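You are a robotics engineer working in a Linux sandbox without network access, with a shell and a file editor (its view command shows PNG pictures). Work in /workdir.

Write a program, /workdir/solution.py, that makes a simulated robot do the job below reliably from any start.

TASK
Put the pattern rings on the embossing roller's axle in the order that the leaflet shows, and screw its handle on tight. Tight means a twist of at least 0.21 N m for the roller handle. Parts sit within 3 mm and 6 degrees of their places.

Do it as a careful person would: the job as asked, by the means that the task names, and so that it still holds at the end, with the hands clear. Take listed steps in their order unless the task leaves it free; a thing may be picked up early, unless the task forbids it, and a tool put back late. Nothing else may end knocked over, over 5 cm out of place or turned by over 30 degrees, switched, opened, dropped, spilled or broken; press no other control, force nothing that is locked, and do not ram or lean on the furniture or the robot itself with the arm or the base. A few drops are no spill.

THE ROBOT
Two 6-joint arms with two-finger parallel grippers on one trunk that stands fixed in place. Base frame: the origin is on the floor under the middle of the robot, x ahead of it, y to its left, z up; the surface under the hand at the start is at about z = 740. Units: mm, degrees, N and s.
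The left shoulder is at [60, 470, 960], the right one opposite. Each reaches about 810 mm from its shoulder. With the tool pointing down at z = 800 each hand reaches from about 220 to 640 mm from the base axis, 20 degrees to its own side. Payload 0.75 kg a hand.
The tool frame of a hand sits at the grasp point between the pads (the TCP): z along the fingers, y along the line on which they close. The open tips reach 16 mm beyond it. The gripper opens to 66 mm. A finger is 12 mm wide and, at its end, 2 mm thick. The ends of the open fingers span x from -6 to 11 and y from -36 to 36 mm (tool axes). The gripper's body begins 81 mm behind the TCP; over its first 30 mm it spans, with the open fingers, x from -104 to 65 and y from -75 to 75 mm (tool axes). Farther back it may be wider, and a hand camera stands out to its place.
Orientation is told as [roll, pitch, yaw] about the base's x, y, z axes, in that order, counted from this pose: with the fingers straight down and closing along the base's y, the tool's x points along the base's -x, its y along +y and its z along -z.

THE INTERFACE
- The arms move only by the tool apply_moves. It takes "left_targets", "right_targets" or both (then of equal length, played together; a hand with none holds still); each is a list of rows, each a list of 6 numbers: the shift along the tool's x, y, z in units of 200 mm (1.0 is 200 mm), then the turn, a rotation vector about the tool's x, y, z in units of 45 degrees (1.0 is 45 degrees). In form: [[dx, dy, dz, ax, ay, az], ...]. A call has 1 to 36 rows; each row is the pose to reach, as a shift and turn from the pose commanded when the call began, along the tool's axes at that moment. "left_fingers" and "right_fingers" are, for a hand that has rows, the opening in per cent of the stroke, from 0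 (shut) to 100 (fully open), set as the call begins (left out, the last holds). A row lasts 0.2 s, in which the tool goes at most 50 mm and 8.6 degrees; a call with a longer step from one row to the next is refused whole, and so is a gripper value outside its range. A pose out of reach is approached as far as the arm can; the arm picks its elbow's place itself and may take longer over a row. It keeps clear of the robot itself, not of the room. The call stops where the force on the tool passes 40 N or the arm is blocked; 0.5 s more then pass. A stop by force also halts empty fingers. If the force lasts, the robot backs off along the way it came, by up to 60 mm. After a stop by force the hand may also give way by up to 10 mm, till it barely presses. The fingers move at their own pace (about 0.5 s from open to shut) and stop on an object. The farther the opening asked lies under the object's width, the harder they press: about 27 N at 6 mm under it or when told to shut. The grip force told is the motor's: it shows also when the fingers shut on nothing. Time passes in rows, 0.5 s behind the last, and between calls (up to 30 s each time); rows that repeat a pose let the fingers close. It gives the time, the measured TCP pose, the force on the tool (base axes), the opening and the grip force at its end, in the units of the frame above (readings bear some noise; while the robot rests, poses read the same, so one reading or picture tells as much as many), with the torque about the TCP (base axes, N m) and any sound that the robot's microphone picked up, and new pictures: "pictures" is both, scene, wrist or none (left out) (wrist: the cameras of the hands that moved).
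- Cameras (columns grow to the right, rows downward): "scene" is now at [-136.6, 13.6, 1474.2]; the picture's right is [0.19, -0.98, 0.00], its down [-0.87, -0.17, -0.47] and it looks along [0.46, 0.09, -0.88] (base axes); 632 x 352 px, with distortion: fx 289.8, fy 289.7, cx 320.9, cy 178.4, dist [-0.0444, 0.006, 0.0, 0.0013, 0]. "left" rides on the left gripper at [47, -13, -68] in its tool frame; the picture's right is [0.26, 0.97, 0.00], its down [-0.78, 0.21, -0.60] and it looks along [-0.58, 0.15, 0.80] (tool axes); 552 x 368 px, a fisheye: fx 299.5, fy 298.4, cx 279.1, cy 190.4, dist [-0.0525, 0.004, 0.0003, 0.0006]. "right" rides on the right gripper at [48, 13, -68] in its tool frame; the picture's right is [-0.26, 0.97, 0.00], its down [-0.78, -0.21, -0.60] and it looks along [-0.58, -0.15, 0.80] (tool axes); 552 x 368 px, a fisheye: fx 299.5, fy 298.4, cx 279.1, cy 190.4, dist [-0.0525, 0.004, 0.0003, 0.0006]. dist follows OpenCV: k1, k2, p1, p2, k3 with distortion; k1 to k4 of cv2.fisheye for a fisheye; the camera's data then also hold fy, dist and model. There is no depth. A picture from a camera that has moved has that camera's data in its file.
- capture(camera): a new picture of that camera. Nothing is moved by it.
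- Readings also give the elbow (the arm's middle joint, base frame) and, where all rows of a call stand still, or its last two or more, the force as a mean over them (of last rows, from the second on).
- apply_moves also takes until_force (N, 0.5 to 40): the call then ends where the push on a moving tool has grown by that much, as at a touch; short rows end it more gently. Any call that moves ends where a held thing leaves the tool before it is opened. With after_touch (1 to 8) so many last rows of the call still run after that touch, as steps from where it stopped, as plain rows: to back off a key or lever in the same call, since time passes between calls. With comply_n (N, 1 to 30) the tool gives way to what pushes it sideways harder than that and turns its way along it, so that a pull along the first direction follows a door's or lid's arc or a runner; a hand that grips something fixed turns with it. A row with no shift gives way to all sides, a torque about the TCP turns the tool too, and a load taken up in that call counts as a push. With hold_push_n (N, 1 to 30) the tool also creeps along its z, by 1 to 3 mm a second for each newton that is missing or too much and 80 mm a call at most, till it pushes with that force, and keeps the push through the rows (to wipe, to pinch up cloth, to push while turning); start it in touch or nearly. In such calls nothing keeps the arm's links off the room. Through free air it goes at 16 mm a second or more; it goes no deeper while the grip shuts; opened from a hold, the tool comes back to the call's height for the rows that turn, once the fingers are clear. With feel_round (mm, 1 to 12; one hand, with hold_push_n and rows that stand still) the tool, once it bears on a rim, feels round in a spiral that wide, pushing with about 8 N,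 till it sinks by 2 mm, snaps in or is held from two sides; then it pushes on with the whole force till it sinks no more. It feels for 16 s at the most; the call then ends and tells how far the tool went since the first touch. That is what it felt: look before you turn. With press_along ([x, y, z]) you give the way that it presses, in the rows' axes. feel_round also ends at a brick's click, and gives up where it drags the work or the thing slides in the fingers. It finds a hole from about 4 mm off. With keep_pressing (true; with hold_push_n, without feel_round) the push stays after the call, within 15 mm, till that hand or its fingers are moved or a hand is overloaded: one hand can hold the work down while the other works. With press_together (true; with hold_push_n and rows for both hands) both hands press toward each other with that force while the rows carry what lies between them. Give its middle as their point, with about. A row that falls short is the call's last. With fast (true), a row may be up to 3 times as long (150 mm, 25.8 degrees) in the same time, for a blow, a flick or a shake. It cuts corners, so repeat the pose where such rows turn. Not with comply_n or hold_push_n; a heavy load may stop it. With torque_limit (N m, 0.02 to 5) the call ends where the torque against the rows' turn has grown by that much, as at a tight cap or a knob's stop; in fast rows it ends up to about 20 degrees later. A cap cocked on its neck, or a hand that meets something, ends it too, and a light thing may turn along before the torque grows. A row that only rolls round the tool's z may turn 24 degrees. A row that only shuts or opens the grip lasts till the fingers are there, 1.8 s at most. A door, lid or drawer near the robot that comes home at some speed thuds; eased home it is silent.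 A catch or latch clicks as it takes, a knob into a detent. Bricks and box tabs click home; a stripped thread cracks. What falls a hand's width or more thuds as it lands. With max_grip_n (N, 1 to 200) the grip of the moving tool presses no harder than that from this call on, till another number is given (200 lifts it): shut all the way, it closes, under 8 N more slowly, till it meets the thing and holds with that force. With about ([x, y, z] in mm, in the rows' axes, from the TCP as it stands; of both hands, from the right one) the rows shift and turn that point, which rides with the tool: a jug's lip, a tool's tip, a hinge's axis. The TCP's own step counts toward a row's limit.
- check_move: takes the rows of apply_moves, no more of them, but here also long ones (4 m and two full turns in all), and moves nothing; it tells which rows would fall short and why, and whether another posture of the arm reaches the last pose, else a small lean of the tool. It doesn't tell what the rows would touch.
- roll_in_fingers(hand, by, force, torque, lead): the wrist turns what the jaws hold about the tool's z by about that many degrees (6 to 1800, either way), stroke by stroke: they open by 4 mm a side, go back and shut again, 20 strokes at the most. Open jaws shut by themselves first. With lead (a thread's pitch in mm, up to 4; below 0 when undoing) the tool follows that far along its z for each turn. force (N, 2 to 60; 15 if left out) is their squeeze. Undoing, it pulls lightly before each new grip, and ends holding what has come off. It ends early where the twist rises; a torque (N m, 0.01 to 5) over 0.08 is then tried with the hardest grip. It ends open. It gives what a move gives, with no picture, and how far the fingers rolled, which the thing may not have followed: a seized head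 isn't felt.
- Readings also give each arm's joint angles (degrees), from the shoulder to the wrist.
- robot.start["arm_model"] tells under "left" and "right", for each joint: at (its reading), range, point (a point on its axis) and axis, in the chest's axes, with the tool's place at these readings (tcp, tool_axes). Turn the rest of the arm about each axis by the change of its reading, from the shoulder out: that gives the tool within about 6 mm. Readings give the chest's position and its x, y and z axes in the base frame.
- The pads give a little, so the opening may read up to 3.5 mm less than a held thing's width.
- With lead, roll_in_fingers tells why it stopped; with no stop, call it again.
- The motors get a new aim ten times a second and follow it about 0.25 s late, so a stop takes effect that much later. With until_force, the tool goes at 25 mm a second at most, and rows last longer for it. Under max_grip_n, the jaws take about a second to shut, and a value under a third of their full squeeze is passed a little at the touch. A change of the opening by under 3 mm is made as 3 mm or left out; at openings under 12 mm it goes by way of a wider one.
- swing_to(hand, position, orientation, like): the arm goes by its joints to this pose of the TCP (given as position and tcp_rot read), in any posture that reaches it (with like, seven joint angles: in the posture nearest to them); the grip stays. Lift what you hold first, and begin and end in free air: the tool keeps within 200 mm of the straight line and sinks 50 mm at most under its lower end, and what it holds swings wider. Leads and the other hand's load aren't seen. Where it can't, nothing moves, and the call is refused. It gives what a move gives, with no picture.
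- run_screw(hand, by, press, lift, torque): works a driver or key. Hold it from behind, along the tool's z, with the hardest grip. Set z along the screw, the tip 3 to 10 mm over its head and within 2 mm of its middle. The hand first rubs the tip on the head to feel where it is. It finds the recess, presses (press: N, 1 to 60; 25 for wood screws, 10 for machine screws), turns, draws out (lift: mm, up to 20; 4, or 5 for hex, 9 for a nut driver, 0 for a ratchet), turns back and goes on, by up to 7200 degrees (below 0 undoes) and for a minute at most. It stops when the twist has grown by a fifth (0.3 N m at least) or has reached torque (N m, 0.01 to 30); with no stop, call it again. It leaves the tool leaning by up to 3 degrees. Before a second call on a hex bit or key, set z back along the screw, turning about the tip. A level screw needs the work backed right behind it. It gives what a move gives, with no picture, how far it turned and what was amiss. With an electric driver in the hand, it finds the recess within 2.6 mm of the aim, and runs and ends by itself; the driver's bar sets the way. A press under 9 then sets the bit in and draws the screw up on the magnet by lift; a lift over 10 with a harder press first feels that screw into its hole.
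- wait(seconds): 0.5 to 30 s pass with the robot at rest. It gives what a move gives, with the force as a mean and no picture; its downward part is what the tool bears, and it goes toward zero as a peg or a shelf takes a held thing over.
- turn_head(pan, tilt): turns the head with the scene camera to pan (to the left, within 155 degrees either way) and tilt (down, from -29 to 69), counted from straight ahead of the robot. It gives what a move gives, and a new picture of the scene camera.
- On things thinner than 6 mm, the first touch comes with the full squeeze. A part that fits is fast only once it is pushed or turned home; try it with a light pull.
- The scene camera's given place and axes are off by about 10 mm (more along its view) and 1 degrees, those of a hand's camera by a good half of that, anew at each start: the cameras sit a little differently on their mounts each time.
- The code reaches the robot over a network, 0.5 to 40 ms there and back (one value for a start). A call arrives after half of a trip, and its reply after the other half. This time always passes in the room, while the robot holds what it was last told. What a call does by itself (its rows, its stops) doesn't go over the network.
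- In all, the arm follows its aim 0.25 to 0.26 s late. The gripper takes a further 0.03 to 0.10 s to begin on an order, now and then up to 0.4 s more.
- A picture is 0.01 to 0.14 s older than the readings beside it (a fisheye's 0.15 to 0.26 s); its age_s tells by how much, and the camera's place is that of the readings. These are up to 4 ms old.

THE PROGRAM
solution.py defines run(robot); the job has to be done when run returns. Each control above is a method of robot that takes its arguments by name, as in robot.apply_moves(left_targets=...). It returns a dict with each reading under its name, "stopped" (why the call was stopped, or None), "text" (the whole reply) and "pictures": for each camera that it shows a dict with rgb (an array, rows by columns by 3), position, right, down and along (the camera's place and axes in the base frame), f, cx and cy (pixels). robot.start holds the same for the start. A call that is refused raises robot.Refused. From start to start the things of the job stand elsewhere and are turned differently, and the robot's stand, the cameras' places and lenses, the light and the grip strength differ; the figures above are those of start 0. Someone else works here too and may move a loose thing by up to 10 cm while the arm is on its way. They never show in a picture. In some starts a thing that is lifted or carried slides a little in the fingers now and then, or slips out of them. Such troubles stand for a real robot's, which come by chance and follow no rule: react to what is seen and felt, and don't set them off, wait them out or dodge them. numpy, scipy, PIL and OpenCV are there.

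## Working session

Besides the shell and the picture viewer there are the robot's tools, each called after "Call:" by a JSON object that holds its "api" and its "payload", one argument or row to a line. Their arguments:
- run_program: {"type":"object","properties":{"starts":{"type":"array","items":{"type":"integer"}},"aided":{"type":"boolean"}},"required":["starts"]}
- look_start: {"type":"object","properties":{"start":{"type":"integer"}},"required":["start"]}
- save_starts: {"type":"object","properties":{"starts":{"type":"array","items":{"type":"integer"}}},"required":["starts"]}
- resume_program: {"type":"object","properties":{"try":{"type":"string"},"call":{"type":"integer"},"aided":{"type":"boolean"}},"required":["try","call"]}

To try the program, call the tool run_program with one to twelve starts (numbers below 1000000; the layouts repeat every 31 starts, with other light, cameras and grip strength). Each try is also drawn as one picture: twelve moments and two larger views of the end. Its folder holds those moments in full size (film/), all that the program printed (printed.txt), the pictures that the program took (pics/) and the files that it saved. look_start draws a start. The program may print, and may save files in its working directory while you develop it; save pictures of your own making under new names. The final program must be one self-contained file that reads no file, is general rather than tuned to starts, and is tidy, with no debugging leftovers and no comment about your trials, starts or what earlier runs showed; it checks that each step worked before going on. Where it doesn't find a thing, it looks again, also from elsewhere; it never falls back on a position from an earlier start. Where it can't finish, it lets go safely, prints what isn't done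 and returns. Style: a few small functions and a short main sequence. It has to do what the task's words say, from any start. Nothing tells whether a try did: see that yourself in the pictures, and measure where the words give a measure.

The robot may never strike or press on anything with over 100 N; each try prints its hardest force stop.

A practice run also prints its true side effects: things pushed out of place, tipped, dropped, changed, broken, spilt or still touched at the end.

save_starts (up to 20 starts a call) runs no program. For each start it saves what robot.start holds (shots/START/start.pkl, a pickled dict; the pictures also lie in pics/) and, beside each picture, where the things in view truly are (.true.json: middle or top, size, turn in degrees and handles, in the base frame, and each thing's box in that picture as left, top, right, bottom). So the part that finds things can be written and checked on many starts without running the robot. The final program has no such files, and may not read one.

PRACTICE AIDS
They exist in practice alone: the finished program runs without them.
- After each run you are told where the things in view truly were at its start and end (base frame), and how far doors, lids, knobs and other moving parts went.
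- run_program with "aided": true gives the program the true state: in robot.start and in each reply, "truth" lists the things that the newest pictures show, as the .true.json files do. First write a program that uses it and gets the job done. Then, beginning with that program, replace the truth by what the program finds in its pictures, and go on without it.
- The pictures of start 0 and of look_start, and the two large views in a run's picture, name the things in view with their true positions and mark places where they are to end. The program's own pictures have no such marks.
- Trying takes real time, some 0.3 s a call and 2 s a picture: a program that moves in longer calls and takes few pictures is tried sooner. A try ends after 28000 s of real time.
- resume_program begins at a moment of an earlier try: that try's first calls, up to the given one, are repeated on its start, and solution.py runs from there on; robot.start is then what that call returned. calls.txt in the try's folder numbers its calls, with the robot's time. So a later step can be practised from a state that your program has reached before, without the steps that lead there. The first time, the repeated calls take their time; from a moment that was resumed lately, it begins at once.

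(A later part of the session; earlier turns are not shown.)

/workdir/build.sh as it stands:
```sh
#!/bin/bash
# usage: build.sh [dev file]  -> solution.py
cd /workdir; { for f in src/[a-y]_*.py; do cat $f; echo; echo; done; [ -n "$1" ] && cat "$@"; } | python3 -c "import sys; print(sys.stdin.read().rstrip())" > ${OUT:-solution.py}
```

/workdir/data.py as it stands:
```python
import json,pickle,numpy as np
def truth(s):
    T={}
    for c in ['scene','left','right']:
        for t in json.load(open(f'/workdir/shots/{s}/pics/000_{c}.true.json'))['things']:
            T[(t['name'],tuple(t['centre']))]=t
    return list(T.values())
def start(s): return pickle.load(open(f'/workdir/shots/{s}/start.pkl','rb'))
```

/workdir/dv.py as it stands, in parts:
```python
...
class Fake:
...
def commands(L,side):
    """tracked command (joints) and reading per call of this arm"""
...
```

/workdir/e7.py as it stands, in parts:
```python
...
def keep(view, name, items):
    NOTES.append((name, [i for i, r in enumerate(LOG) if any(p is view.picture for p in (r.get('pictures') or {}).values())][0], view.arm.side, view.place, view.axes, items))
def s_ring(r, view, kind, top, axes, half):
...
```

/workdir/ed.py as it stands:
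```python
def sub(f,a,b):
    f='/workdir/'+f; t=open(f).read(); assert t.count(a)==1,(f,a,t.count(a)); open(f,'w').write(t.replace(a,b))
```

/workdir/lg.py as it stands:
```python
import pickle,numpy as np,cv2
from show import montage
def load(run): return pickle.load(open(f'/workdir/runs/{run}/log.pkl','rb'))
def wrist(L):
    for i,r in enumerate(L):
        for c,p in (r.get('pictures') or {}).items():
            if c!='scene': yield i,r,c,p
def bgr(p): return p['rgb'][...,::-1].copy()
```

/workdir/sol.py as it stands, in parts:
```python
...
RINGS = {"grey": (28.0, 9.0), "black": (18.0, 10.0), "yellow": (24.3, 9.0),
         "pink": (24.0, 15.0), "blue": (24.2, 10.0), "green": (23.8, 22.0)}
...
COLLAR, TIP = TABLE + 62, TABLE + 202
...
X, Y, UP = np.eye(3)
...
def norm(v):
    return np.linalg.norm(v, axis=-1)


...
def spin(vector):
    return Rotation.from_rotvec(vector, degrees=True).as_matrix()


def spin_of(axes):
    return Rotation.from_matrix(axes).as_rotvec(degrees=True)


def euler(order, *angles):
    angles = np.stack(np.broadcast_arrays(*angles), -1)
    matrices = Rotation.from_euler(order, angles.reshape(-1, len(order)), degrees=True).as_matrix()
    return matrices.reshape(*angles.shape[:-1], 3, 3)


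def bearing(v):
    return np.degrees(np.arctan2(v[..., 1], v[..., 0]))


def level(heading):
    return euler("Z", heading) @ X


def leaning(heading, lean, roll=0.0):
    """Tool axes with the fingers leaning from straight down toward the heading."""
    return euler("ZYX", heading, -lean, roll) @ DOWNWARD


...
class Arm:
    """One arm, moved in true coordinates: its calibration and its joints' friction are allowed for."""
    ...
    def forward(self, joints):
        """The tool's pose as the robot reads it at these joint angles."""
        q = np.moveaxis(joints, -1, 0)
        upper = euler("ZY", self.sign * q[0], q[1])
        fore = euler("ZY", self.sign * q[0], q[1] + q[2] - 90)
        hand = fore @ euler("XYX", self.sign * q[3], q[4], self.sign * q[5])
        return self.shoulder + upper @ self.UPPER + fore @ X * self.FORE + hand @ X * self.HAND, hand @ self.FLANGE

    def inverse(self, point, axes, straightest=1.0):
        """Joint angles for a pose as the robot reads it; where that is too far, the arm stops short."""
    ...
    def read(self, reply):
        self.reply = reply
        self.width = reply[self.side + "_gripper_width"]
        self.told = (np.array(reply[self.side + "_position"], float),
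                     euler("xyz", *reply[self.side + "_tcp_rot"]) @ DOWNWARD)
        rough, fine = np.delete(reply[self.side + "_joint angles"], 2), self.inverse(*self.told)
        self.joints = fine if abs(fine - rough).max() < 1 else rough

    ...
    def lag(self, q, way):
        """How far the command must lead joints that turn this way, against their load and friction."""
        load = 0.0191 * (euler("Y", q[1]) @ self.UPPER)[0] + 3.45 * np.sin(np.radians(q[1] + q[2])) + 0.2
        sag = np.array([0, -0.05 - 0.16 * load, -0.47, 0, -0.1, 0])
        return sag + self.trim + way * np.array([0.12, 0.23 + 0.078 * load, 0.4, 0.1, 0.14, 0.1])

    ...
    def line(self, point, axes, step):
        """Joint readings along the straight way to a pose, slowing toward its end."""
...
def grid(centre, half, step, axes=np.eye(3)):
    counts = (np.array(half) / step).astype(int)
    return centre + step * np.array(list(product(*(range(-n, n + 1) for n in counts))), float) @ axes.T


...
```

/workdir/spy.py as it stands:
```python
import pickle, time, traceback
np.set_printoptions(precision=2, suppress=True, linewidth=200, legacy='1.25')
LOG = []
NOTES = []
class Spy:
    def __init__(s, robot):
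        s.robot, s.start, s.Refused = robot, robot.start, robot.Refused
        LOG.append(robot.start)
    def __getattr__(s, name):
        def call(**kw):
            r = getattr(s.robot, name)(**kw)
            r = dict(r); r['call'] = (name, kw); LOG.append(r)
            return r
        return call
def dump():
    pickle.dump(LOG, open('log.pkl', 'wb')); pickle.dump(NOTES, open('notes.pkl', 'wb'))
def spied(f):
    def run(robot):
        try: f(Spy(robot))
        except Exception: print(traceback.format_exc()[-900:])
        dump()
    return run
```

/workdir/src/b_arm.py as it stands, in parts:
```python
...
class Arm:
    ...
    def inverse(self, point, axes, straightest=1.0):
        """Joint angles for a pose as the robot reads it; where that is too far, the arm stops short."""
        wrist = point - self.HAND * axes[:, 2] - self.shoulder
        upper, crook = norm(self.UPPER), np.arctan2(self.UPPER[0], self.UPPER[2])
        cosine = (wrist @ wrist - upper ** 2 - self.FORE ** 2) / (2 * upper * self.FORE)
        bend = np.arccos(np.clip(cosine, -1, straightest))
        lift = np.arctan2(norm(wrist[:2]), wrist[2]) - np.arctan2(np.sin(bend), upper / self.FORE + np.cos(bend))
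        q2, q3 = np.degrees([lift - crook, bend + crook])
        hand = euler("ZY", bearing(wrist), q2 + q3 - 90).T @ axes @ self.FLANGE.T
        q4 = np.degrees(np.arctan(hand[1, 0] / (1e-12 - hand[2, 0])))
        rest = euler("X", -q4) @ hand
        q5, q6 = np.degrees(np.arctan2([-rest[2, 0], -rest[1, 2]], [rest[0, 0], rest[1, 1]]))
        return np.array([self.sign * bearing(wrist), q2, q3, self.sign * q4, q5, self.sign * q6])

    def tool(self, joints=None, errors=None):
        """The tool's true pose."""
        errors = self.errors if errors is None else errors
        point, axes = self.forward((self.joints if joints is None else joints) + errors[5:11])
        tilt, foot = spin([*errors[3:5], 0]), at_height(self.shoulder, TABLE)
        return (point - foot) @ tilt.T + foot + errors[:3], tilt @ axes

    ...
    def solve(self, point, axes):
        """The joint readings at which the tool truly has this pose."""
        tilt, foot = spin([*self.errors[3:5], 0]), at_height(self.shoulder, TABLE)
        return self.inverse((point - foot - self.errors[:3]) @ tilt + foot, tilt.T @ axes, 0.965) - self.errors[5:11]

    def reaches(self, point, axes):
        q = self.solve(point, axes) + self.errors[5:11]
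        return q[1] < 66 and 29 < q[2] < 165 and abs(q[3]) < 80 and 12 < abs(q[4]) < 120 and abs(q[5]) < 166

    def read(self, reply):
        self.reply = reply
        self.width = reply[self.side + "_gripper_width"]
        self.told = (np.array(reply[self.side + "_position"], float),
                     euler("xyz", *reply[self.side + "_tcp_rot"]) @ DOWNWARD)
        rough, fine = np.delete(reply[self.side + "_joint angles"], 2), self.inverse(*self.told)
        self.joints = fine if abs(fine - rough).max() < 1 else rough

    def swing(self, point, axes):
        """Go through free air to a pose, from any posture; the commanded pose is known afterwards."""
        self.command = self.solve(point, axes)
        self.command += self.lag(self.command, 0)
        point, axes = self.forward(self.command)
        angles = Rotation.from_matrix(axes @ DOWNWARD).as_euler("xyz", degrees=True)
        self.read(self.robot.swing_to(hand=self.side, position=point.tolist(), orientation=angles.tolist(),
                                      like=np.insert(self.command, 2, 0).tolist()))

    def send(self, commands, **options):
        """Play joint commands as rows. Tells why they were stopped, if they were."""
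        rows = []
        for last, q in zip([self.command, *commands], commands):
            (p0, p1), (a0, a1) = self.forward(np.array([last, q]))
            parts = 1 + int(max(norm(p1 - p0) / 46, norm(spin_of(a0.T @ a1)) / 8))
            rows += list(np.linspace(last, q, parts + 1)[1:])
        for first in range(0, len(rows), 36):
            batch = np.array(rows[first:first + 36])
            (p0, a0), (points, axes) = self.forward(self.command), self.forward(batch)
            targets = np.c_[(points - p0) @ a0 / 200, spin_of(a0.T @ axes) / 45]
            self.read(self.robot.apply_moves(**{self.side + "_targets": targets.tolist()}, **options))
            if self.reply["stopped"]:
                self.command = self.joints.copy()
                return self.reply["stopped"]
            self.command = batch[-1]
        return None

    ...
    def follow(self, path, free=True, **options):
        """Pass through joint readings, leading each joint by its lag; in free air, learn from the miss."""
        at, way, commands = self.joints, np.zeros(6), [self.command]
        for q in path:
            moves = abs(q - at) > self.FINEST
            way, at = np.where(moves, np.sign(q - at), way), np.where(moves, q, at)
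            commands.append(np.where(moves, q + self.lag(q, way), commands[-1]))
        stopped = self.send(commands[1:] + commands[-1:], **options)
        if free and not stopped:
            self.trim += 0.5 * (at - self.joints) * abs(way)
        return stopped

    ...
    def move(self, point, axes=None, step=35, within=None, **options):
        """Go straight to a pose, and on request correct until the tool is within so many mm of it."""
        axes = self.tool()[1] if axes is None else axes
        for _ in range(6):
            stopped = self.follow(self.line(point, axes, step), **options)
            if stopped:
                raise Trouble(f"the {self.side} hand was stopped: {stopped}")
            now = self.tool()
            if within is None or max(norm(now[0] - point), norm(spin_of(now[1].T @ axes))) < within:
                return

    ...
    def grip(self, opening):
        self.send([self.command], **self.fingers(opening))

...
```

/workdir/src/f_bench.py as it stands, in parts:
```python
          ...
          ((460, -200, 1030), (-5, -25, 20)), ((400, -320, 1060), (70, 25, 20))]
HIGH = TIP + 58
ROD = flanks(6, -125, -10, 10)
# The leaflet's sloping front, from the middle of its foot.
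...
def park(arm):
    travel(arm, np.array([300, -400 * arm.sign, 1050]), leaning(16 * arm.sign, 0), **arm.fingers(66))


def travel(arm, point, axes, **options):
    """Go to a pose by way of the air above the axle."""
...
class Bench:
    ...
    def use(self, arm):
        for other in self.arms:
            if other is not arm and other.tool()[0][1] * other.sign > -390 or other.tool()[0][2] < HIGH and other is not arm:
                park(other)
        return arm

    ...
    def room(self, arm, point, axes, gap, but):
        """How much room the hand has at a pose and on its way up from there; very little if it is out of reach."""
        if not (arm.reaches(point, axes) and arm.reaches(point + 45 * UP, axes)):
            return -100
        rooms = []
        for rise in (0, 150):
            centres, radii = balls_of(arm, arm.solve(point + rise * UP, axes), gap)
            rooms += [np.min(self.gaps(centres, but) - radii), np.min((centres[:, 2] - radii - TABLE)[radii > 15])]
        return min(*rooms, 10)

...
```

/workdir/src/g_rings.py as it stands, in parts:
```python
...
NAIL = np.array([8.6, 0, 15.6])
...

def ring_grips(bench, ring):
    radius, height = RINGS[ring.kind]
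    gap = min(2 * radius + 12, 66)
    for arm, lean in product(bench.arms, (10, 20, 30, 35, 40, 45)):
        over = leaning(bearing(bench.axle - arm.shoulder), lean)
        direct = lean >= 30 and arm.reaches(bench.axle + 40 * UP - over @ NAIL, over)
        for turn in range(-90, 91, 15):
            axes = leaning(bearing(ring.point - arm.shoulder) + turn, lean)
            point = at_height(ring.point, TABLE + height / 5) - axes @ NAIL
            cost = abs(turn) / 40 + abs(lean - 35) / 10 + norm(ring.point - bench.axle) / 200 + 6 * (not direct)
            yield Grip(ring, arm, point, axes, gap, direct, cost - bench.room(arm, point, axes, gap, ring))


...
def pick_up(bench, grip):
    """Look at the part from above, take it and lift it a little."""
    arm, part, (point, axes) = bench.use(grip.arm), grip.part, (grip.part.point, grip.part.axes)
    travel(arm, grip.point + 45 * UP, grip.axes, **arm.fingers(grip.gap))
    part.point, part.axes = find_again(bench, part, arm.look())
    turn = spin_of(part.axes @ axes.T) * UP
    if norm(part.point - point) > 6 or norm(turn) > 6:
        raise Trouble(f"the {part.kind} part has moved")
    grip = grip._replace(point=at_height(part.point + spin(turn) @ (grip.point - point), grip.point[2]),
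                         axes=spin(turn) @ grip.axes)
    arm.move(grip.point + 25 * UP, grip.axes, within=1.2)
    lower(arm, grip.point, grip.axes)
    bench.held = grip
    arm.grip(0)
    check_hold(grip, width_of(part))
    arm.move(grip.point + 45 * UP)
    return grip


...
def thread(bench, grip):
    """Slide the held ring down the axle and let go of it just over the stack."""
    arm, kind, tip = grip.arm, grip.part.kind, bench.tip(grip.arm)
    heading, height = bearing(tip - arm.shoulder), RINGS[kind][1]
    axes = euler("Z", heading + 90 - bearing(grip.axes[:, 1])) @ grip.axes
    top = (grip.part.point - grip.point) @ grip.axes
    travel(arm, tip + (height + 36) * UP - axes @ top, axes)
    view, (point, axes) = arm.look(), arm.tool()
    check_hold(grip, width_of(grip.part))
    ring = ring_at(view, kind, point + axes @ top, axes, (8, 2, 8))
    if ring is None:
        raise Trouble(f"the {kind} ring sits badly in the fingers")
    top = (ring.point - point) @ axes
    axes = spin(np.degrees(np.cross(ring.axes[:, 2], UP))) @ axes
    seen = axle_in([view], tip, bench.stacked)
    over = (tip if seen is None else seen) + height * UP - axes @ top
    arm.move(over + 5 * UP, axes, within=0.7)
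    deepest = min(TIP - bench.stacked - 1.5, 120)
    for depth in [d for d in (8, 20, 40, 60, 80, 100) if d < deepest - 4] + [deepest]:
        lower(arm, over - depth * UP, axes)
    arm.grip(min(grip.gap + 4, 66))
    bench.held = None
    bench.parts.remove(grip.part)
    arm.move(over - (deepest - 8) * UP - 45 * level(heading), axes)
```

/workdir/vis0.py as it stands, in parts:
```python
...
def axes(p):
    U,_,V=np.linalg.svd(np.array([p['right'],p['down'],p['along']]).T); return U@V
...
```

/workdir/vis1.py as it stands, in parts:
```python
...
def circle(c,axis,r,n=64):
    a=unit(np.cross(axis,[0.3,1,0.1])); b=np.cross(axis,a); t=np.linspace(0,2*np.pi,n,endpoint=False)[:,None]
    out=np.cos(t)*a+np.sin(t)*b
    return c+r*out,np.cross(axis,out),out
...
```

```bash
cd /workdir && OUT=sol.py ./build.sh && cat > t16.py <<'E'
from dv import *
def jac(arm,q):
    p,a=arm.forward(q); P,A=arm.forward(q+0.01*np.eye(6))
    return np.r_[((P-p)/0.01).T, (spin_of(A@a.T)/0.01).T]
def series(run,side):
    L=load(run); arm=Arm(Fake(L[0]),side); out=[]
    for i,c,q,r in commands(L,side):
        if abs(c-q).max()>10: continue
        J=jac(arm,q); F=np.array(r[side+'_wrist_force']); M=np.array(r[side+'_moment'])
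        tau=J[:3].T@F*57.3/1000+J[3:].T@M
        load2=0.0191*(euler("Y",q[1])@arm.UPPER)[0]; load3=3.45*np.sin(np.radians(q[1]+q[2]))
        n=np.array(r['call'][1].get(side+'_targets',[[9]*6]))
        out.append(dict(i=i,q=q,lag=c-q,tau=tau,G=load2+load3+.2,G3=load3,J=J,step=norm(n[-1,:3])*200,rows=len(n),t=r['clock']))
    return out
if __name__=='__main__':
  for run,side in (('010_start26','right'),('009_start26','right'),('009_start6','right'),('009_start6','left'),('011_start6','left')):
    S=series(run,side); lag=np.array([s['lag'] for s in S]); tau=np.array([s['tau'] for s in S]); G=np.array([s['G'] for s in S])
    res=np.zeros_like(lag); K=[]
    for j in range(6):
        k=[-0.13,-0.16,-0.16,-.5,-.5,-.5][j]
        A=np.c_[tau[:,j],np.ones(len(S)),G if j==1 else 0*G]; x=np.linalg.lstsq(A,lag[:,j],rcond=None)[0]; K.append(x); res[:,j]=lag[:,j]-A@x
    C=np.array([s['J']@r for s,r in zip(S,res)]); print(run,side,len(S),'K',np.array(K)[:3].ravel(),'sd',C.std(0),'ac',[round(np.corrcoef(C[1:,k],C[:-1,k])[0,1],2) for k in range(3)])
    if run[:3]=='011':
        for s,c in zip(S,C): print(s['i'],round(s['t']),s['rows'],round(s['step']),c.round(1),s['tau'][:3].round(1))
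E
python3 t16.py
```

```text
010_start26 right 71 K [-0.06 -0.02  0.   -0.32 -2.22  0.6  -0.33 -0.34  0.  ] sd [0.65 0.6  0.97 0.1  0.13 0.12] ac [0.61, 0.47, 0.0]
009_start26 right 162 K [-0.08 -0.08  0.   -0.39 -0.41 -0.07 -0.18 -0.51  0.  ] sd [1.2  1.3  7.33 0.53 0.6  0.17] ac [0.42, 0.42, 0.22]
009_start6 right 155 K [-0.07  0.05  0.   -0.47 -0.76 -0.01 -0.23 -0.45  0.  ] sd [1.54 1.41 5.25 0.5  0.44 0.21] ac [0.41, 0.43, 0.14]
009_start6 left 14 K [ 0.02  0.01  0.    0.9  -0.68 -0.06 -0.23 -0.44  0.  ] sd [1.5  0.97 3.91 0.47 0.48 0.22] ac [0.73, 0.31, 0.18]
011_start6 left 74 K [ 0.01  0.01  0.   -0.4  -0.45 -0.07 -0.14 -0.41  0.  ] sd [1.32 1.2  6.37 0.56 0.43 0.19] ac [0.54, 0.4, 0.37]
2 4 1 3118 [ 0.2 -0.1 -2.4  0.4  0.7 -0. ] [-0.1 -0.   0.6]
6 13 26 70 [ 1.  -0.7  0.3  0.2  0.  -0.1] [ 0.5 -0.2 -1.6]
7 14 1 0 [ 1.1 -0.4  0.2  0.3 -0.  -0.1] [ 0.4 -0.1 -1.3]
8 17 13 266 [ 0.2 -0.2 -5.8  1.   0.5  0.3] [-0.3  0.5  1.9]
9 18 1 0 [ 0.  -0.1 -6.6  1.1  0.6  0.3] [-0.2  0.6  2. ]
10 24 29 69 [-0.1  0.9  8.3 -1.1 -0.3  0.2] [-0.2 -0.3 -2.8]
11 25 1 0 [ 0.   0.9  7.6 -0.9 -0.4  0.2] [-0.3 -0.2 -2.5]
12 27 11 91 [-0.6 -2.6 -4.9  0.6 -0.  -0.3] [-0.3  0.   1. ]
13 28 1 0 [-0.5 -2.4 -4.9  0.6 -0.1 -0.3] [-0.4  0.1  1. ]
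14 31 12 245 [ 1.1 -1.  -8.7  0.4  1.  -0.5] [0.8 0.9 2.5]
15 32 1 0 [ 0.4 -1.9 -6.2  0.   0.9 -0.5] [1.2 0.4 2.2]
16 36 19 139 [-1.4  0.3  2.2 -0.5 -0.1 -0.2] [-0.9  0.5 -1.5]
17 37 1 0 [-1.4 -0.   2.5 -0.6 -0.1 -0.2] [-0.7  0.4 -1.5]
18 40 15 128 [-2.4  2.   0.5  0.1  0.1  0.1] [-0.2  0.  -1.5]
32 100 17 448 [ -0.1   0.8 -10.3   1.    0.4  -0.2] [-0.6  0.6  2.7]
33 100 1 0 [ 0.1  0.9 -8.   0.8  0.2 -0.2] [-0.6  0.2  2.3]
34 104 16 47 [ 1.1 -0.3 -9.   0.9  0.7 -0.1] [1.  0.8 2.5]
35 105 1 0 [  1.   -0.2 -10.8   0.9   1.   -0.1] [1.1 1.2 2.7]
36 107 8 29 [-1.5 -0.8  8.6 -0.8 -0.5  0.2] [-0.2  0.6 -2. ]
37 108 1 0 [-1.4 -1.2 10.8 -1.1 -0.6  0.2] [ 0.1  0.2 -2.6]
38 110 6 117 [ -2.   -0.3 -12.6   0.5   1.   -0.3] [0.9 1.1 1.9]
39 112 9 194 [ 0.2  2.4 -4.6 -0.1  0.2  0.1] [ 0.9 -0.1  1.9]
40 113 1 0 [-0.1  2.3 -5.3 -0.1  0.3  0.1] [1.  0.1 1.9]
41 114 2 20 [-0.   1.  -2.8 -0.1  0.1  0.1] [ 0.6 -0.7  0.7]
42 115 2 5 [-2.4 -0.6 -2.4  0.   0.5 -0.2] [ 0.3 -0.9  0.7]
43 116 5 25 [-0.8 -1.4 -1.8 -0.   0.3 -0.2] [ 0.6 -0.8  0.6]
44 118 1 0 [-2.8  0.7 -7.7  0.3  0.5 -0.4] [0.6 0.1 2. ]
45 119 3 67 [ 0.3 -0.3  3.6 -0.1 -0.4 -0.3] [-1.5  2.3  0.2]
46 121 8 193 [-1.1 -0.5  9.2 -0.3 -0.5  0. ] [-0.4  1.7 -0.1]
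47 122 6 107 [ 1.3 -0.4 12.6 -0.9 -0.6  0.2] [ 0.1  0.3 -2.5]
48 123 1 0 [ 1.3 -0.4 14.4 -1.  -0.8  0.1] [-0.1 -0.1 -2.7]
49 124 3 48 [ 2.5 -0.4 -3.2  0.4  0.2 -0. ] [-0.1 -0.9 -0.8]
50 125 2 6 [ 2.7 -1.6 -6.5  0.4  0.4 -0.1] [0.1 0.6 1.7]
51 126 2 2 [ 1.7 -0.6 -8.9  0.4  0.5 -0. ] [0.  0.7 2.3]
52 127 2 13 [ 2.3 -0.3 14.  -1.1 -0.9 -0. ] [ 0.1  0.2 -2.7]
53 128 2 1 [ 1.9 -0.3 11.2 -0.8 -0.7 -0.1] [-0.3  0.8 -1.9]
54 129 2 6 [ 3.  -1.6 11.9 -1.1 -0.7 -0.1] [0.  1.3 0.1]
55 130 3 36 [ 0.9  0.7  2.4 -0.1  0.   0.2] [ 0.1 -2.  -1.6]
56 131 4 12 [-0.6 -0.9  2.1 -0.  -0.  -0. ] [-0.1 -1.5 -1.3]
57 133 4 20 [ 0.  -1.4  0.9 -0.1 -0.1 -0. ] [-0.3 -1.8 -1.3]
58 134 5 20 [-0.1 -0.9  2.8 -0.4 -0.   0.2] [ 0.4 -2.  -1.4]
59 136 5 20 [ 0.3  0.1 -2.3  0.2  0.1  0.2] [ 0.3 -1.1 -1. ]
60 137 5 20 [-0.8 -0.2 -0.1 -0.3 -0.   0. ] [ 0.6 -1.7 -1.2]
61 139 5 20 [-0.2 -0.7  0.9 -0.4 -0.  -0. ] [ 0.7 -1.7 -1.3]
62 140 1 0 [-0.2 -0.3  0.6  0.1 -0.1 -0. ] [ 0.3 -1.5 -1.1]
63 141 3 48 [ 1.6 -2.8 10.5 -0.8 -0.6 -0.1] [-0.5  0.7 -2.2]
64 141 1 0 [ 1.1 -2.2  8.  -0.6 -0.3 -0.1] [ 0.2  1.2 -1.7]
65 144 7 155 [ 0.  -1.   7.3 -0.2 -0.2 -0. ] [0.5 2.2 1.1]
66 145 4 64 [ 0.6 -2.7 -3.7  0.5  0.1  0.1] [-0.3  1.1  1.9]
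67 147 8 200 [-1.1  0.9 -2.4  0.2 -0.2 -0.1] [ 0.  -1.5 -1. ]
68 148 1 0 [-0.6  0.2 -0.6  0.  -0.3 -0.1] [ 0.1 -1.7 -1.4]
69 149 2 23 [ 1.1  1.2 -0.7  0.3 -0.1 -0.1] [-0.1 -1.8 -1.4]
70 150 2 2 [ 0.6  2.5 -4.8  0.3  0.1  0.1] [ 0.8 -0.5  0.1]
71 150 2 17 [ 0.6  1.2  0.3 -0.  -0.1  0.2] [0.2 2.1 0.1]
72 152 5 37 [-2.2 -1.9 -0.3 -0.2 -0.  -0.5] [-0.7 -1.   0.7]
73 153 1 0 [-1.6 -0.3  0.  -0.  -0.1  0.1] [ 0.3 -1.2  0.9]
74 154 3 56 [-0.9  1.5  2.3  0.4 -0.2 -0.1] [ 0.1  2.1 -1. ]
75 156 8 201 [-0.2 -2.1  5.7 -0.8 -0.3  0. ] [0.1 1.3 0. ]
76 157 4 83 [-2.4 -1.4 -7.4  0.6  0.5 -0.4] [-0.   0.5  2.5]
77 158 1 0 [-2.3 -1.2 -5.7  0.5  0.4 -0.4] [0.1 0.1 2.3]
78 159 2 35 [-2.8 -0.8  1.3 -0.6  0.   0.1] [ 0.6 -1.9 -1.4]
79 160 2 19 [-0.1  0.2 13.5 -1.4 -0.9 -0.3] [-0.1  0.  -2.6]
80 161 3 31 [ 1.2  1.2  0.2 -0.  -0.2 -0.2] [-0.7 -1.8 -1.4]
81 162 3 12 [ 0.2  0.7 -0.5 -0.2  0.1  0. ] [ 0.7 -1.6 -1.3]
82 164 5 20 [ 0.1  0.4 -3.9  0.1  0.3  0.2] [ 0.4 -1.  -1. ]
83 165 5 20 [ 0.4  0.6 -1.5  0.1 -0.   0.3] [ 0.5 -1.5 -1.1]
84 167 5 20 [-1.9 -0.5  2.  -0.1 -0.2 -0.2] [ 0.1 -1.9 -1.4]
85 168 4 20 [-1.3 -0.5 -0.8 -0.   0.1  0.2] [ 0.1 -1.3 -0.6]
86 170 4 20 [-2.2  1.4 -2.2 -0.  -0.   0.2] [-0.  -1.1 -0.3]
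87 170 1 0 [-1.6  1.1  0.1 -0.1 -0.2  0.2] [ 0.5 -1.5 -1.2]
88 171 3 49 [ 0.6  1.2  6.5 -0.6 -0.5  0. ] [ 0.6  1.2 -1.5]
89 172 1 0 [ 0.4  1.5  4.9 -0.4 -0.4 -0. ] [ 0.   1.4 -1.3]
90 174 7 153 [-0.7  0.1  4.1 -0.2 -0.  -0.2] [0.3 2.3 1.3]
91 176 9 225 [-0.1  0.6  3.7 -0.6 -0.2  0. ] [-0.1  0.1 -1.9]
```

```bash
cd /workdir && cat > t17.py <<'E'
from t16 import *
import matplotlib; matplotlib.use('Agg'); import matplotlib.pyplot as plt
runs=(('010_start26','right'),('009_start26','right'),('009_start6','right'),('011_start6','left'))
fig,ax=plt.subplots(4,1,figsize=(15,10))
for (run,side),a in zip(runs,ax):
    L=load(run); arm=Arm(Fake(L[0]),side); S=series(run,side); out=[]
    cmd={i:c for i,c,q,r in commands(L,side)}
    way=np.zeros(6); last=None
    for s in S:
        r=L[s['i']]; rows=r['call'][1].get(side+'_targets')
        if last is not None and rows is not None:
            p0,a0=arm.forward(cmd[last['i']]); path=[cmd[last['i']]]+[arm.inverse(p0+a0@np.array(t[:3])*200,a0@spin(np.array(t[3:])*45)) for t in rows]
            q=last['q'].copy(); 
            for c in path: 
                lo,hi=c-arm.lag(q,1),c-arm.lag(q,-1); q=np.clip(q,lo,hi)
            slid=abs(s['q']-last['q'])[:3]>0.5
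            if slid[1] and slid[2]: out.append(np.r_[s['i'],(s['J']@(q-s['q']))[:3],s['step']])
        last=s
    out=np.array(out); a.plot(out[:,0],out[:,1:4],'.-'); a.plot(out[:,0],out[:,4]/50,'k_'); a.set_title(run); a.set_ylim(-7,7); a.grid()
plt.tight_layout(); plt.savefig('v/a.png',dpi=80)
E
python3 t17.py
```

```text
Traceback (most recent call last):
  File "/workdir/t17.py", line 2, in <module>
    import matplotlib; matplotlib.use('Agg'); import matplotlib.pyplot as plt
    ^^^^^^^^^^^^^^^^^
ModuleNotFoundError: No module named 'matplotlib'
```

```bash
cd /workdir && cat > plot.py <<'E'
import numpy as np,cv2
def plot(series,ylim,title='',w=1400,h=230):
    im=np.full((h,w,3),255,np.uint8); x0=min(s[0].min() for s in series); x1=max(s[0].max() for s in series)
    X=lambda x:int(30+(x-x0)/(x1-x0+1e-9)*(w-40)); Y=lambda y:int(h-5-(np.clip(y,*ylim)-ylim[0])/(ylim[1]-ylim[0])*(h-10))
    for y in np.linspace(*ylim,7): cv2.line(im,(30,Y(y)),(w,Y(y)),(220,220,220)); cv2.putText(im,'%.1f'%y,(0,Y(y)+3),0,.35,(0,0,0))
    for x in np.linspace(x0,x1,11): cv2.putText(im,'%d'%x,(X(x)-10,h-2),0,.35,(0,0,0))
    for (x,y),c in zip(series,((0,0,255),(0,160,0),(255,0,0),(0,0,0),(0,160,255),(200,0,200))):
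        P=np.array([(X(a),Y(b)) for a,b in zip(x,y)]); 
        if c!=(0,0,0): cv2.polylines(im,[P],False,c,1,cv2.LINE_AA)
        for p in P: cv2.circle(im,tuple(map(int,p)),2,c,-1)
    cv2.putText(im,title,(40,14),0,.5,(0,0,0)); return im
E
python3 - <<'E'
t=open('/workdir/t17.py').read()
t=t.replace("import matplotlib; matplotlib.use('Agg'); import matplotlib.pyplot as plt","from plot import plot").replace("fig,ax=plt.subplots(4,1,figsize=(15,10))","ims=[]").replace("for (run,side),a in zip(runs,ax):","for run,side in runs:")
t=t[:t.index("    out=np.array(out)")]+"    out=np.array(out); ims.append(plot([(out[:,0],out[:,k]) for k in (1,2,3)]+[(out[:,0],out[:,4]/50)],(-6,6),run))\ncv2.imwrite('v/a.png',np.vstack(ims))\n"
open('/workdir/t17.py','w').write(t)
E
python3 t17.py
```

```text
(no output)
```

View /workdir/v/a.png

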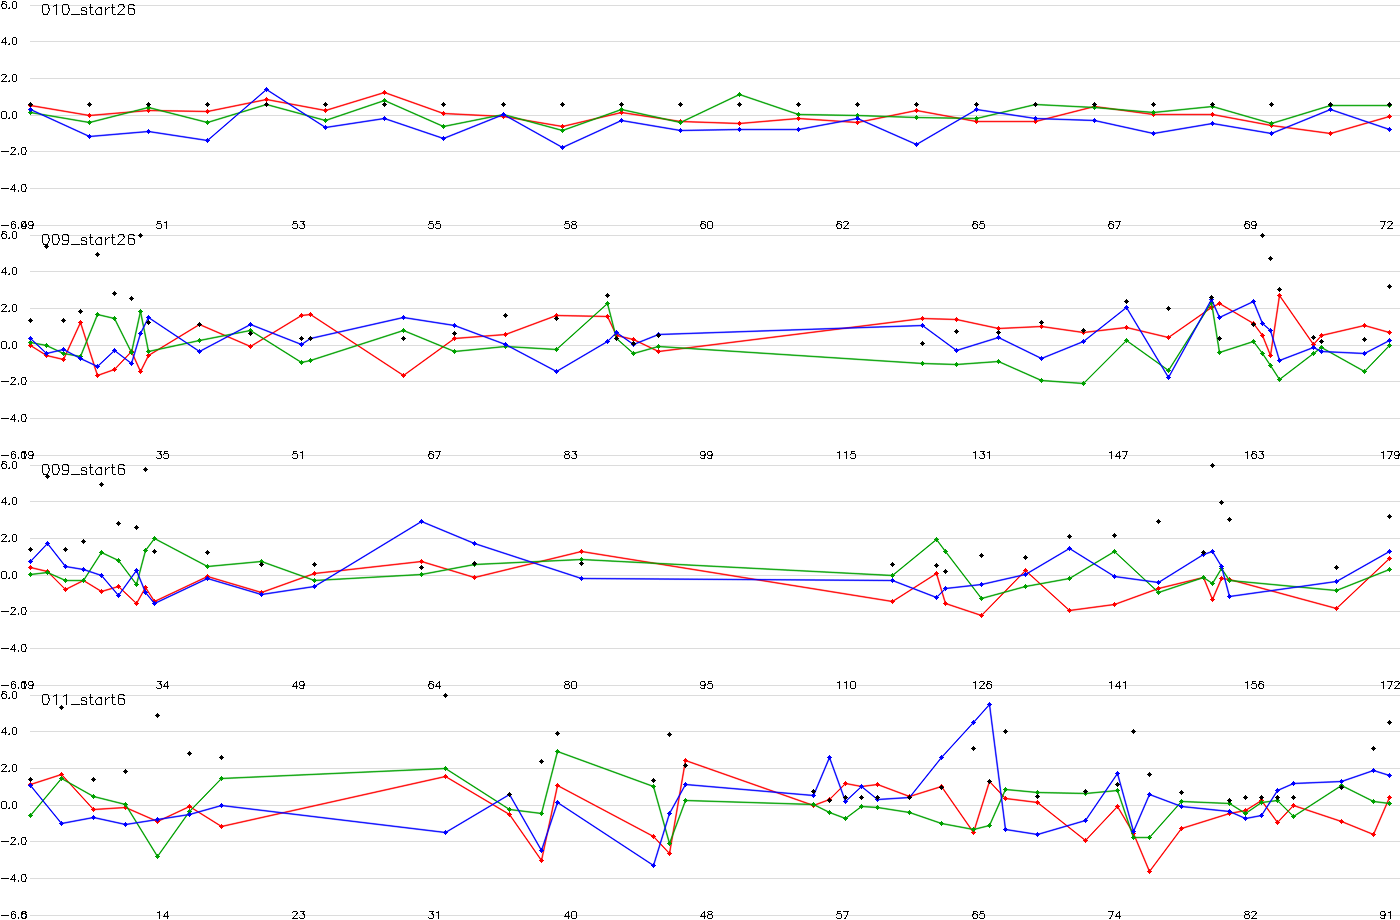

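```bash
cd /workdir && cat > t18.py <<'E'
from t16 import *
R=[]
for run,side in (('010_start26','right'),('009_start26','right'),('009_start6','right'),('009_start6','left'),('009_start26','left'),('011_start6','left')):
    L=load(run); arm=Arm(Fake(L[0]),side); S=series(run,side); cmd={i:c for i,c,q,r in commands(L,side)}; last=None; out=[]
    for s in S:
        r=L[s['i']]; rows=r['call'][1].get(side+'_targets')
        if last is not None and rows is not None and s['step']>0.001 and not (run[:3]=='011' and (55<=s['i']<=63 or 80<=s['i']<=88)):
            p0,a0=arm.forward(cmd[last['i']]); path=[cmd[last['i']]]+[arm.inverse(p0+a0@np.array(t[:3])*200,a0@spin(np.array(t[3:])*45)) for t in rows]
            q=last['q'].copy(); way=np.zeros(6)
            for c in path:
                lo,hi=c-arm.lag(q,1),c-arm.lag(q,-1); n=np.clip(q,lo,hi); way=np.where(abs(n-q)>0.02,np.sign(n-q),way); q=n
            e=(q-s['q'])*norm(s['J'][:3].T); e[abs(s['q']-last['q'])<0.08]=np.nan
            out.append(np.r_[s['step'],s['rows'],e[:3],way[:3],s['t']])
        last=s
    out=np.array(out); R.append(out); print(run,side,[[np.nanmean(out[out[:,5+j]==w,2+j]).round(1) for w in(-1,1)] for j in range(3)])
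A=np.vstack([np.c_[o[2:],o[1:-1],o[:-2]] for o in R])
for lo,hi in ((0,8),(8,20),(20,50),(50,120),(120,999)):
    m=(A[:,0]>lo)&(A[:,0]<=hi); print((lo,hi),m.sum(),'rms',np.sqrt(np.nanmean(A[m,2:5]**2,0)),end=' ')
    for j in range(3):
        k=m&~np.isnan(A[:,2+j])&~np.isnan(A[:,11+j]); x,y=A[k,11+j],A[k,2+j]; b=x@y/(x@x); print(' | rho %.2f res %.2f n%d'%(b,np.std(y-b*x),k.sum()),end='')
    print()
E
python3 t18.py 2>&1 | grep -v Warn
```

```text
010_start26 right [[-0.2, -0.2], [0.2, -0.1], [0.2, 1.8]]
009_start26 right [[-0.8, -0.7], [-0.1, 0.6], [-0.9, -0.3]]
009_start6 right [[0.0, 0.7], [-0.7, 0.5], [0.2, 0.2]]
009_start6 left [[0.2, 0.3], [-0.5, 1.5], [-0.4, 0.7]]
009_start26 left [[-0.6, -0.2], [0.6, 0.4], [0.5, -0.9]]
011_start6 left [[1.2, -0.7], [-0.3, -0.4], [0.9, -0.5]]
(0, 8) 147 rms [1.24 1.33 2.05]  | rho 0.49 res 0.88 n31 | rho 0.57 res 0.83 n33 | rho 0.53 res 1.69 n68
(8, 20) 112 rms [1.42 1.32 2.08]  | rho 0.61 res 1.12 n26 | rho 0.44 res 1.13 n47 | rho 0.40 res 1.83 n65
(20, 50) 55 rms [0.95 1.64 2.49]  | rho 0.23 res 0.80 n16 | rho 0.61 res 1.34 n39 | rho 0.37 res 2.34 n44
(50, 120) 30 rms [1.43 3.89 5.24]  | rho 0.21 res 1.31 n18 | rho 0.70 res 4.02 n23 | rho 0.47 res 5.36 n25
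(120, 999) 36 rms [1.59 1.9  2.87]  | rho 0.01 res 1.47 n26 | rho 0.25 res 1.34 n34 | rho 0.27 res 2.43 n35
```

```bash
cd /workdir && python3 - <<'E'
from ed import sub
f='src/b_arm.py'
sub(f,'''        q4 = np.degrees(np.arctan(hand[1, 0] / (1e-12 - hand[2, 0])))''','''        q4 = np.degrees(np.arctan2(self.bent * hand[1, 0], -self.bent * hand[2, 0]))''')
sub(f,'''    def reaches(self, point, axes):
        q = self.solve(point, axes) + self.errors[5:11]
        return q[1] < 66 and 29 < q[2] < 165 and abs(q[3]) < 80 and 12 < abs(q[4]) < 120 and abs(q[5]) < 166
''','''    def reaches(self, points, axes):
        """Whether the joints stay well in range along these points; all but the first two may be too far."""
        q = np.array([self.solve(point, axes) for point in points]) + self.errors[5:11]
        return (np.all(abs(q) < (170, 66, 165, 140, 110, 166)) and q[:2, 2].min() > 29 and abs(q[:, 4]).min() > 13
                and abs(np.diff(q, axis=0)).max() < 90)
''')
sub(f,'''        rough, fine = np.delete(reply[self.side + "_joint angles"], 2), self.inverse(*self.told)
''','''        rough = np.delete(reply[self.side + "_joint angles"], 2)
        self.bent = 1 if rough[4] > 0 else -1
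        fine = self.inverse(*self.told)
''')
sub(f,'''    def swing(self, point, axes):
        """Go through free air to a pose, from any posture; the commanded pose is known afterwards."""
''','''    def swing(self, point, axes, bent=1):
        """Go through free air to a pose with the wrist bent down (1) or up (-1); the command is known afterwards."""
        self.bent = bent
''')
sub(f,'norm(spin_of(a0.T @ a1)) / 8))','norm(spin_of(a0.T @ a1)) / 8, abs(q - last).max() / 12))')
sub(f,'''        if free and not stopped:
            self.trim += 0.5 * (at - self.joints) * abs(way)
''','''        self.trim = 0.5 * (self.trim + (at - self.joints) * abs(way) * (free and not stopped))
''')
sub(f,'''        axes = self.tool()[1] if axes is None else axes
        for _ in range(6):''','''        axes = self.tool()[1] if axes is None else axes
        change = self.solve(point, axes) - self.joints
        if abs(change[5]) > 120:
            self.move((point + self.tool()[0]) / 2, self.tool(self.joints + change / 2)[1])
        for _ in range(8):''')
f='src/f_bench.py'
sub(f,'''        if not (arm.reaches(point, axes) and arm.reaches(point + 45 * UP, axes)):''','''        if not arm.reaches(point + np.outer((0, 45, 100, 160, 230), UP), axes):''')
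sub(f,'''            if other is not arm and other.tool()[0][1] * other.sign > -390 or other.tool()[0][2] < HIGH and other is not arm:
''','''            if other is not arm and norm(other.tool()[0] - PARKED * (1, other.sign, 1)) > 30:
''')
sub(f,'''    travel(arm, np.array([300, -400 * arm.sign, 1050]), leaning''','''    travel(arm, PARKED * (1, arm.sign, 1), leaning''')
sub(f,'''HIGH = TIP + 58
''','''PARKED, HIGH = np.array([300, -400, 1050]), TIP + 58
''')
f='src/g_rings.py'
sub(f,'''        over = leaning(bearing(bench.axle - arm.shoulder), lean)
        direct = lean >= 30 and arm.reaches(bench.axle + 40 * UP - over @ NAIL, over)
''','''        direct = lean >= 30 and threading_way(bench, arm, lean) is not None
''')
sub(f,'''def ring_grips(bench, ring):''','''def threading_way(bench, arm, lean):
    """A heading at which the hand can slide a ring down the axle and back away from it, or None."""
    for turn in (0, 15, -15, 30, -30, 45, -45):
        heading = bearing(bench.axle - arm.shoulder) + turn * arm.sign
        over = bench.axle - leaning(heading, lean) @ NAIL
        path = over + np.outer((40, 0, -60, -120, -112), UP) - np.outer((0, 0, 0, 0, 45), level(heading))
        if arm.reaches(path, leaning(heading, lean)):
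            return heading
    return None


def ring_grips(bench, ring):''')
sub(f,'''    heading, height = bearing(tip - arm.shoulder), RINGS[kind][1]
''','''    heading, height = threading_way(bench, arm, round(np.degrees(np.arccos(-grip.axes[2, 2])))), RINGS[kind][1]
''')
sub(f,'within=0.7','within=1')
sub('e7.py','view.place, view.axes, items))','view.place, view.axes, [(tuple(f), p, a) for f, p, a in items]))')
E
./build.sh spy.py e7.py
```

```text
(no output)
```

Call:
{"api": "run_program", "payload": {
  "starts": [6],
  "aided": true
}}

```text
start 6: the program ran to its end; ended at 253 s after 153 calls; force stops 0; side effects: rol cord1 is still touched; picture: runs/012_start6/film.png
truly, at the start (base frame, mm): guide ring middle [540.0, -6.0, 744.0], turned 102.0 degrees; spacer ring middle [362.0, -27.0, 745.0], turned 48.0 degrees; fluted ring middle [369.0, 211.0, 744.0], turned -149.0 degrees; ribbed ring middle [484.0, -192.0, 747.0], turned -92.0 degrees; beaded ring middle [502.0, 180.0, 745.0], turned -138.0 degrees; quilted ring middle [460.0, 79.0, 751.0], turned 123.0 degrees; beaded ring middle [285.0, -216.0, 745.0], turned -99.0 degrees; ribbed ring middle [341.0, -109.0, 747.0], turned -130.0 degrees; fluted ring middle [518.0, -355.0, 744.0], turned 150.0 degrees; spacer ring middle [281.0, 161.0, 745.0], turned -58.0 degrees; guide ring middle [494.0, -109.0, 744.0], turned 35.0 degrees; roller handle middle [386.0, -226.0, 754.0], turned 17.0 degrees; roller axle middle [440.0, -40.0, 845.0], turned -90.0 degrees; pink macaron box inner wall middle [362.0, -438.0, 741.0], turned to 0.0 degrees (shut 90.0, open 0.0); short pillar middle [396.0, 410.0, 796.0], turned -90.0 degrees; sugar rose middle [292.0, 410.0,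 781.0], turned -90.0 degrees
truly, at the end (base frame, mm): guide ring middle [440.0, -40.0, 807.0], turned 123.0 degrees; fluted ring middle [439.0, -40.0, 826.0], turned -131.0 degrees; ribbed ring middle [484.0, -192.0, 747.0], turned -92.0 degrees; beaded ring middle [502.0, 180.0, 745.0], turned -138.0 degrees; quilted ring middle [460.0, 79.0, 751.0], turned 123.0 degrees; beaded ring middle [285.0, -216.0, 745.0], turned -99.0 degrees; ribbed ring middle [439.0, -40.0, 844.0], turned -120.0 degrees; fluted ring middle [518.0, -355.0, 744.0], turned 150.0 degrees; spacer ring middle [281.0, 161.0, 745.0], turned -58.0 degrees; guide ring middle [494.0, -109.0, 744.0], turned 35.0 degrees; roller handle middle [386.0, -226.0, 754.0], turned 17.0 degrees; roller axle middle [439.0, -40.0, 845.0], turned -90.0 degrees; leaflet middle [694.0, -26.0, 873.0], turned -90.0 degrees; pink macaron box inner wall middle [362.0, -438.0, 741.0], turned to 0.0 degrees (shut 90.0, open 0.0); pink macaron box wall top middle [362.0, -465.0, 741.0], turned to -0.0 degrees (shut 90.0, open 0.0); pink macaron box right front ear middle [266.0, -491.0, 741.0], turned to -0.0 degrees (shut 90.0, open 0.0)
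truly, parts that move: pink macaron box inner wall turns from 90 (shut) to 0 (open) degrees: 0 at the start, 0 to 0 on the way, 0 at the end; pink macaron box wall top turns from 90 (shut) to 0 (open) degrees: -0 at the start, -0 to -0 on the way, -0 at the end; pink macaron box right front ear turns from 90 (shut) to 0 (open) degrees: -0 at the start, -0 to -0 on the way, -0 at the end; pink macaron box front wall turns from 90 (shut) to 0 (open) degrees: -0 at the start, -0 to -0 on the way, -0 at the end
12 [435. -40. 942.] [ 165.   15. -202.]
[40-40] axle_in (3, array([-0.39,  1.45]))
T the hand met something on its way down 48
[48-55] pick_up ('grey', 'left', True, -8.1, 'lean', 35, 'shift', array([ 0.18, -0.17]), 'w', 54.7)
[58-58] ring_at ('grey', (array([1.95, 0.42, 3.21]), array([ 0.24, -0.24, -0.17]), 0.63))
[58-58] axle_in (1, array([-0.05, -0.06]))
    [0.5 0.6 0.7] [-0.   2.1 -0.5] [-0.5  0.5 -0.4] [ 0.2 -0.1  0.6] [-0.7  0.3  0.8] [-0.5  0.4 -0.2] [-0.5  0.7 -0.1] [0.2 0.2 0.1]
[76-76] ring_at ('grey', (array([ 0.48, -0.58, -0.14]), array([-0.26, -0.26, -0.  ]), 0.57))
[76-84] pick_up ('black', 'left', True, -8.6, 'lean', 35, 'shift', array([-0.2 ,  1.02]), 'w', 34.9)
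[87-87] ring_at ('black', (array([-0.03,  0.64,  1.8 ]), array([-0.85, -0.64,  0.6 ]), 0.49))
[87-87] axle_in (1, array([0.01, 0.01]))
    [-0.3 -1.7  1.1] [ 0.7 -0.  -1.5] [ 1.  -0.5 -0.1] [ 0.5  0.8 -0.2] [0.9 0.6 0.3] [-0.4 -0.5  1. ] [-0.3  0.  -0.5] [0.3 0.5 2.3]
[99-99] ring_at ('black', (array([ 3.29, -3.31, -1.7 ]), array([-1.18, -1.13, -0.  ]), 0.52))
[99-109] pick_up ('yellow', 'left', True, -7.6, 'lean', 35, 'shift', array([-0.78,  1.65]), 'w', 47.5)
[112-112] ring_at ('yellow', (array([-0.69,  0.95,  1.64]), array([ 0.55, -0.75, -0.39]), 0.53))
[112-112] axle_in (1, array([0.02, 0.02]))
    [2.  0.1 0.3] [-0.7  0.1 -0.2] [-1.1  0.1  0.3] [-0.7  1.6  0.7] [-0.1  0.5  0.3] [ 0.7  1.  -0.7] [ 0.5 -0.2  0.6] [ 0.4 -0.4 -1.4]
[130-130] ring_at ('yellow', (array([ 1.05, -1.51, -0.49]), array([-0.2 , -0.59, -0.  ]), 0.56))
[130-140] pick_up ('pink', 'left', True, -8.9, 'lean', 35, 'shift', array([0.28, 0.76]), 'w', 46.8)
[143-143] ring_at ('pink', (array([-0.58,  0.69,  2.1 ]), array([-0.03, -0.82,  0.03]), 0.65))
[143-143] axle_in (1, array([0.01, 0.01]))
T the hand met something on its way down 154
```

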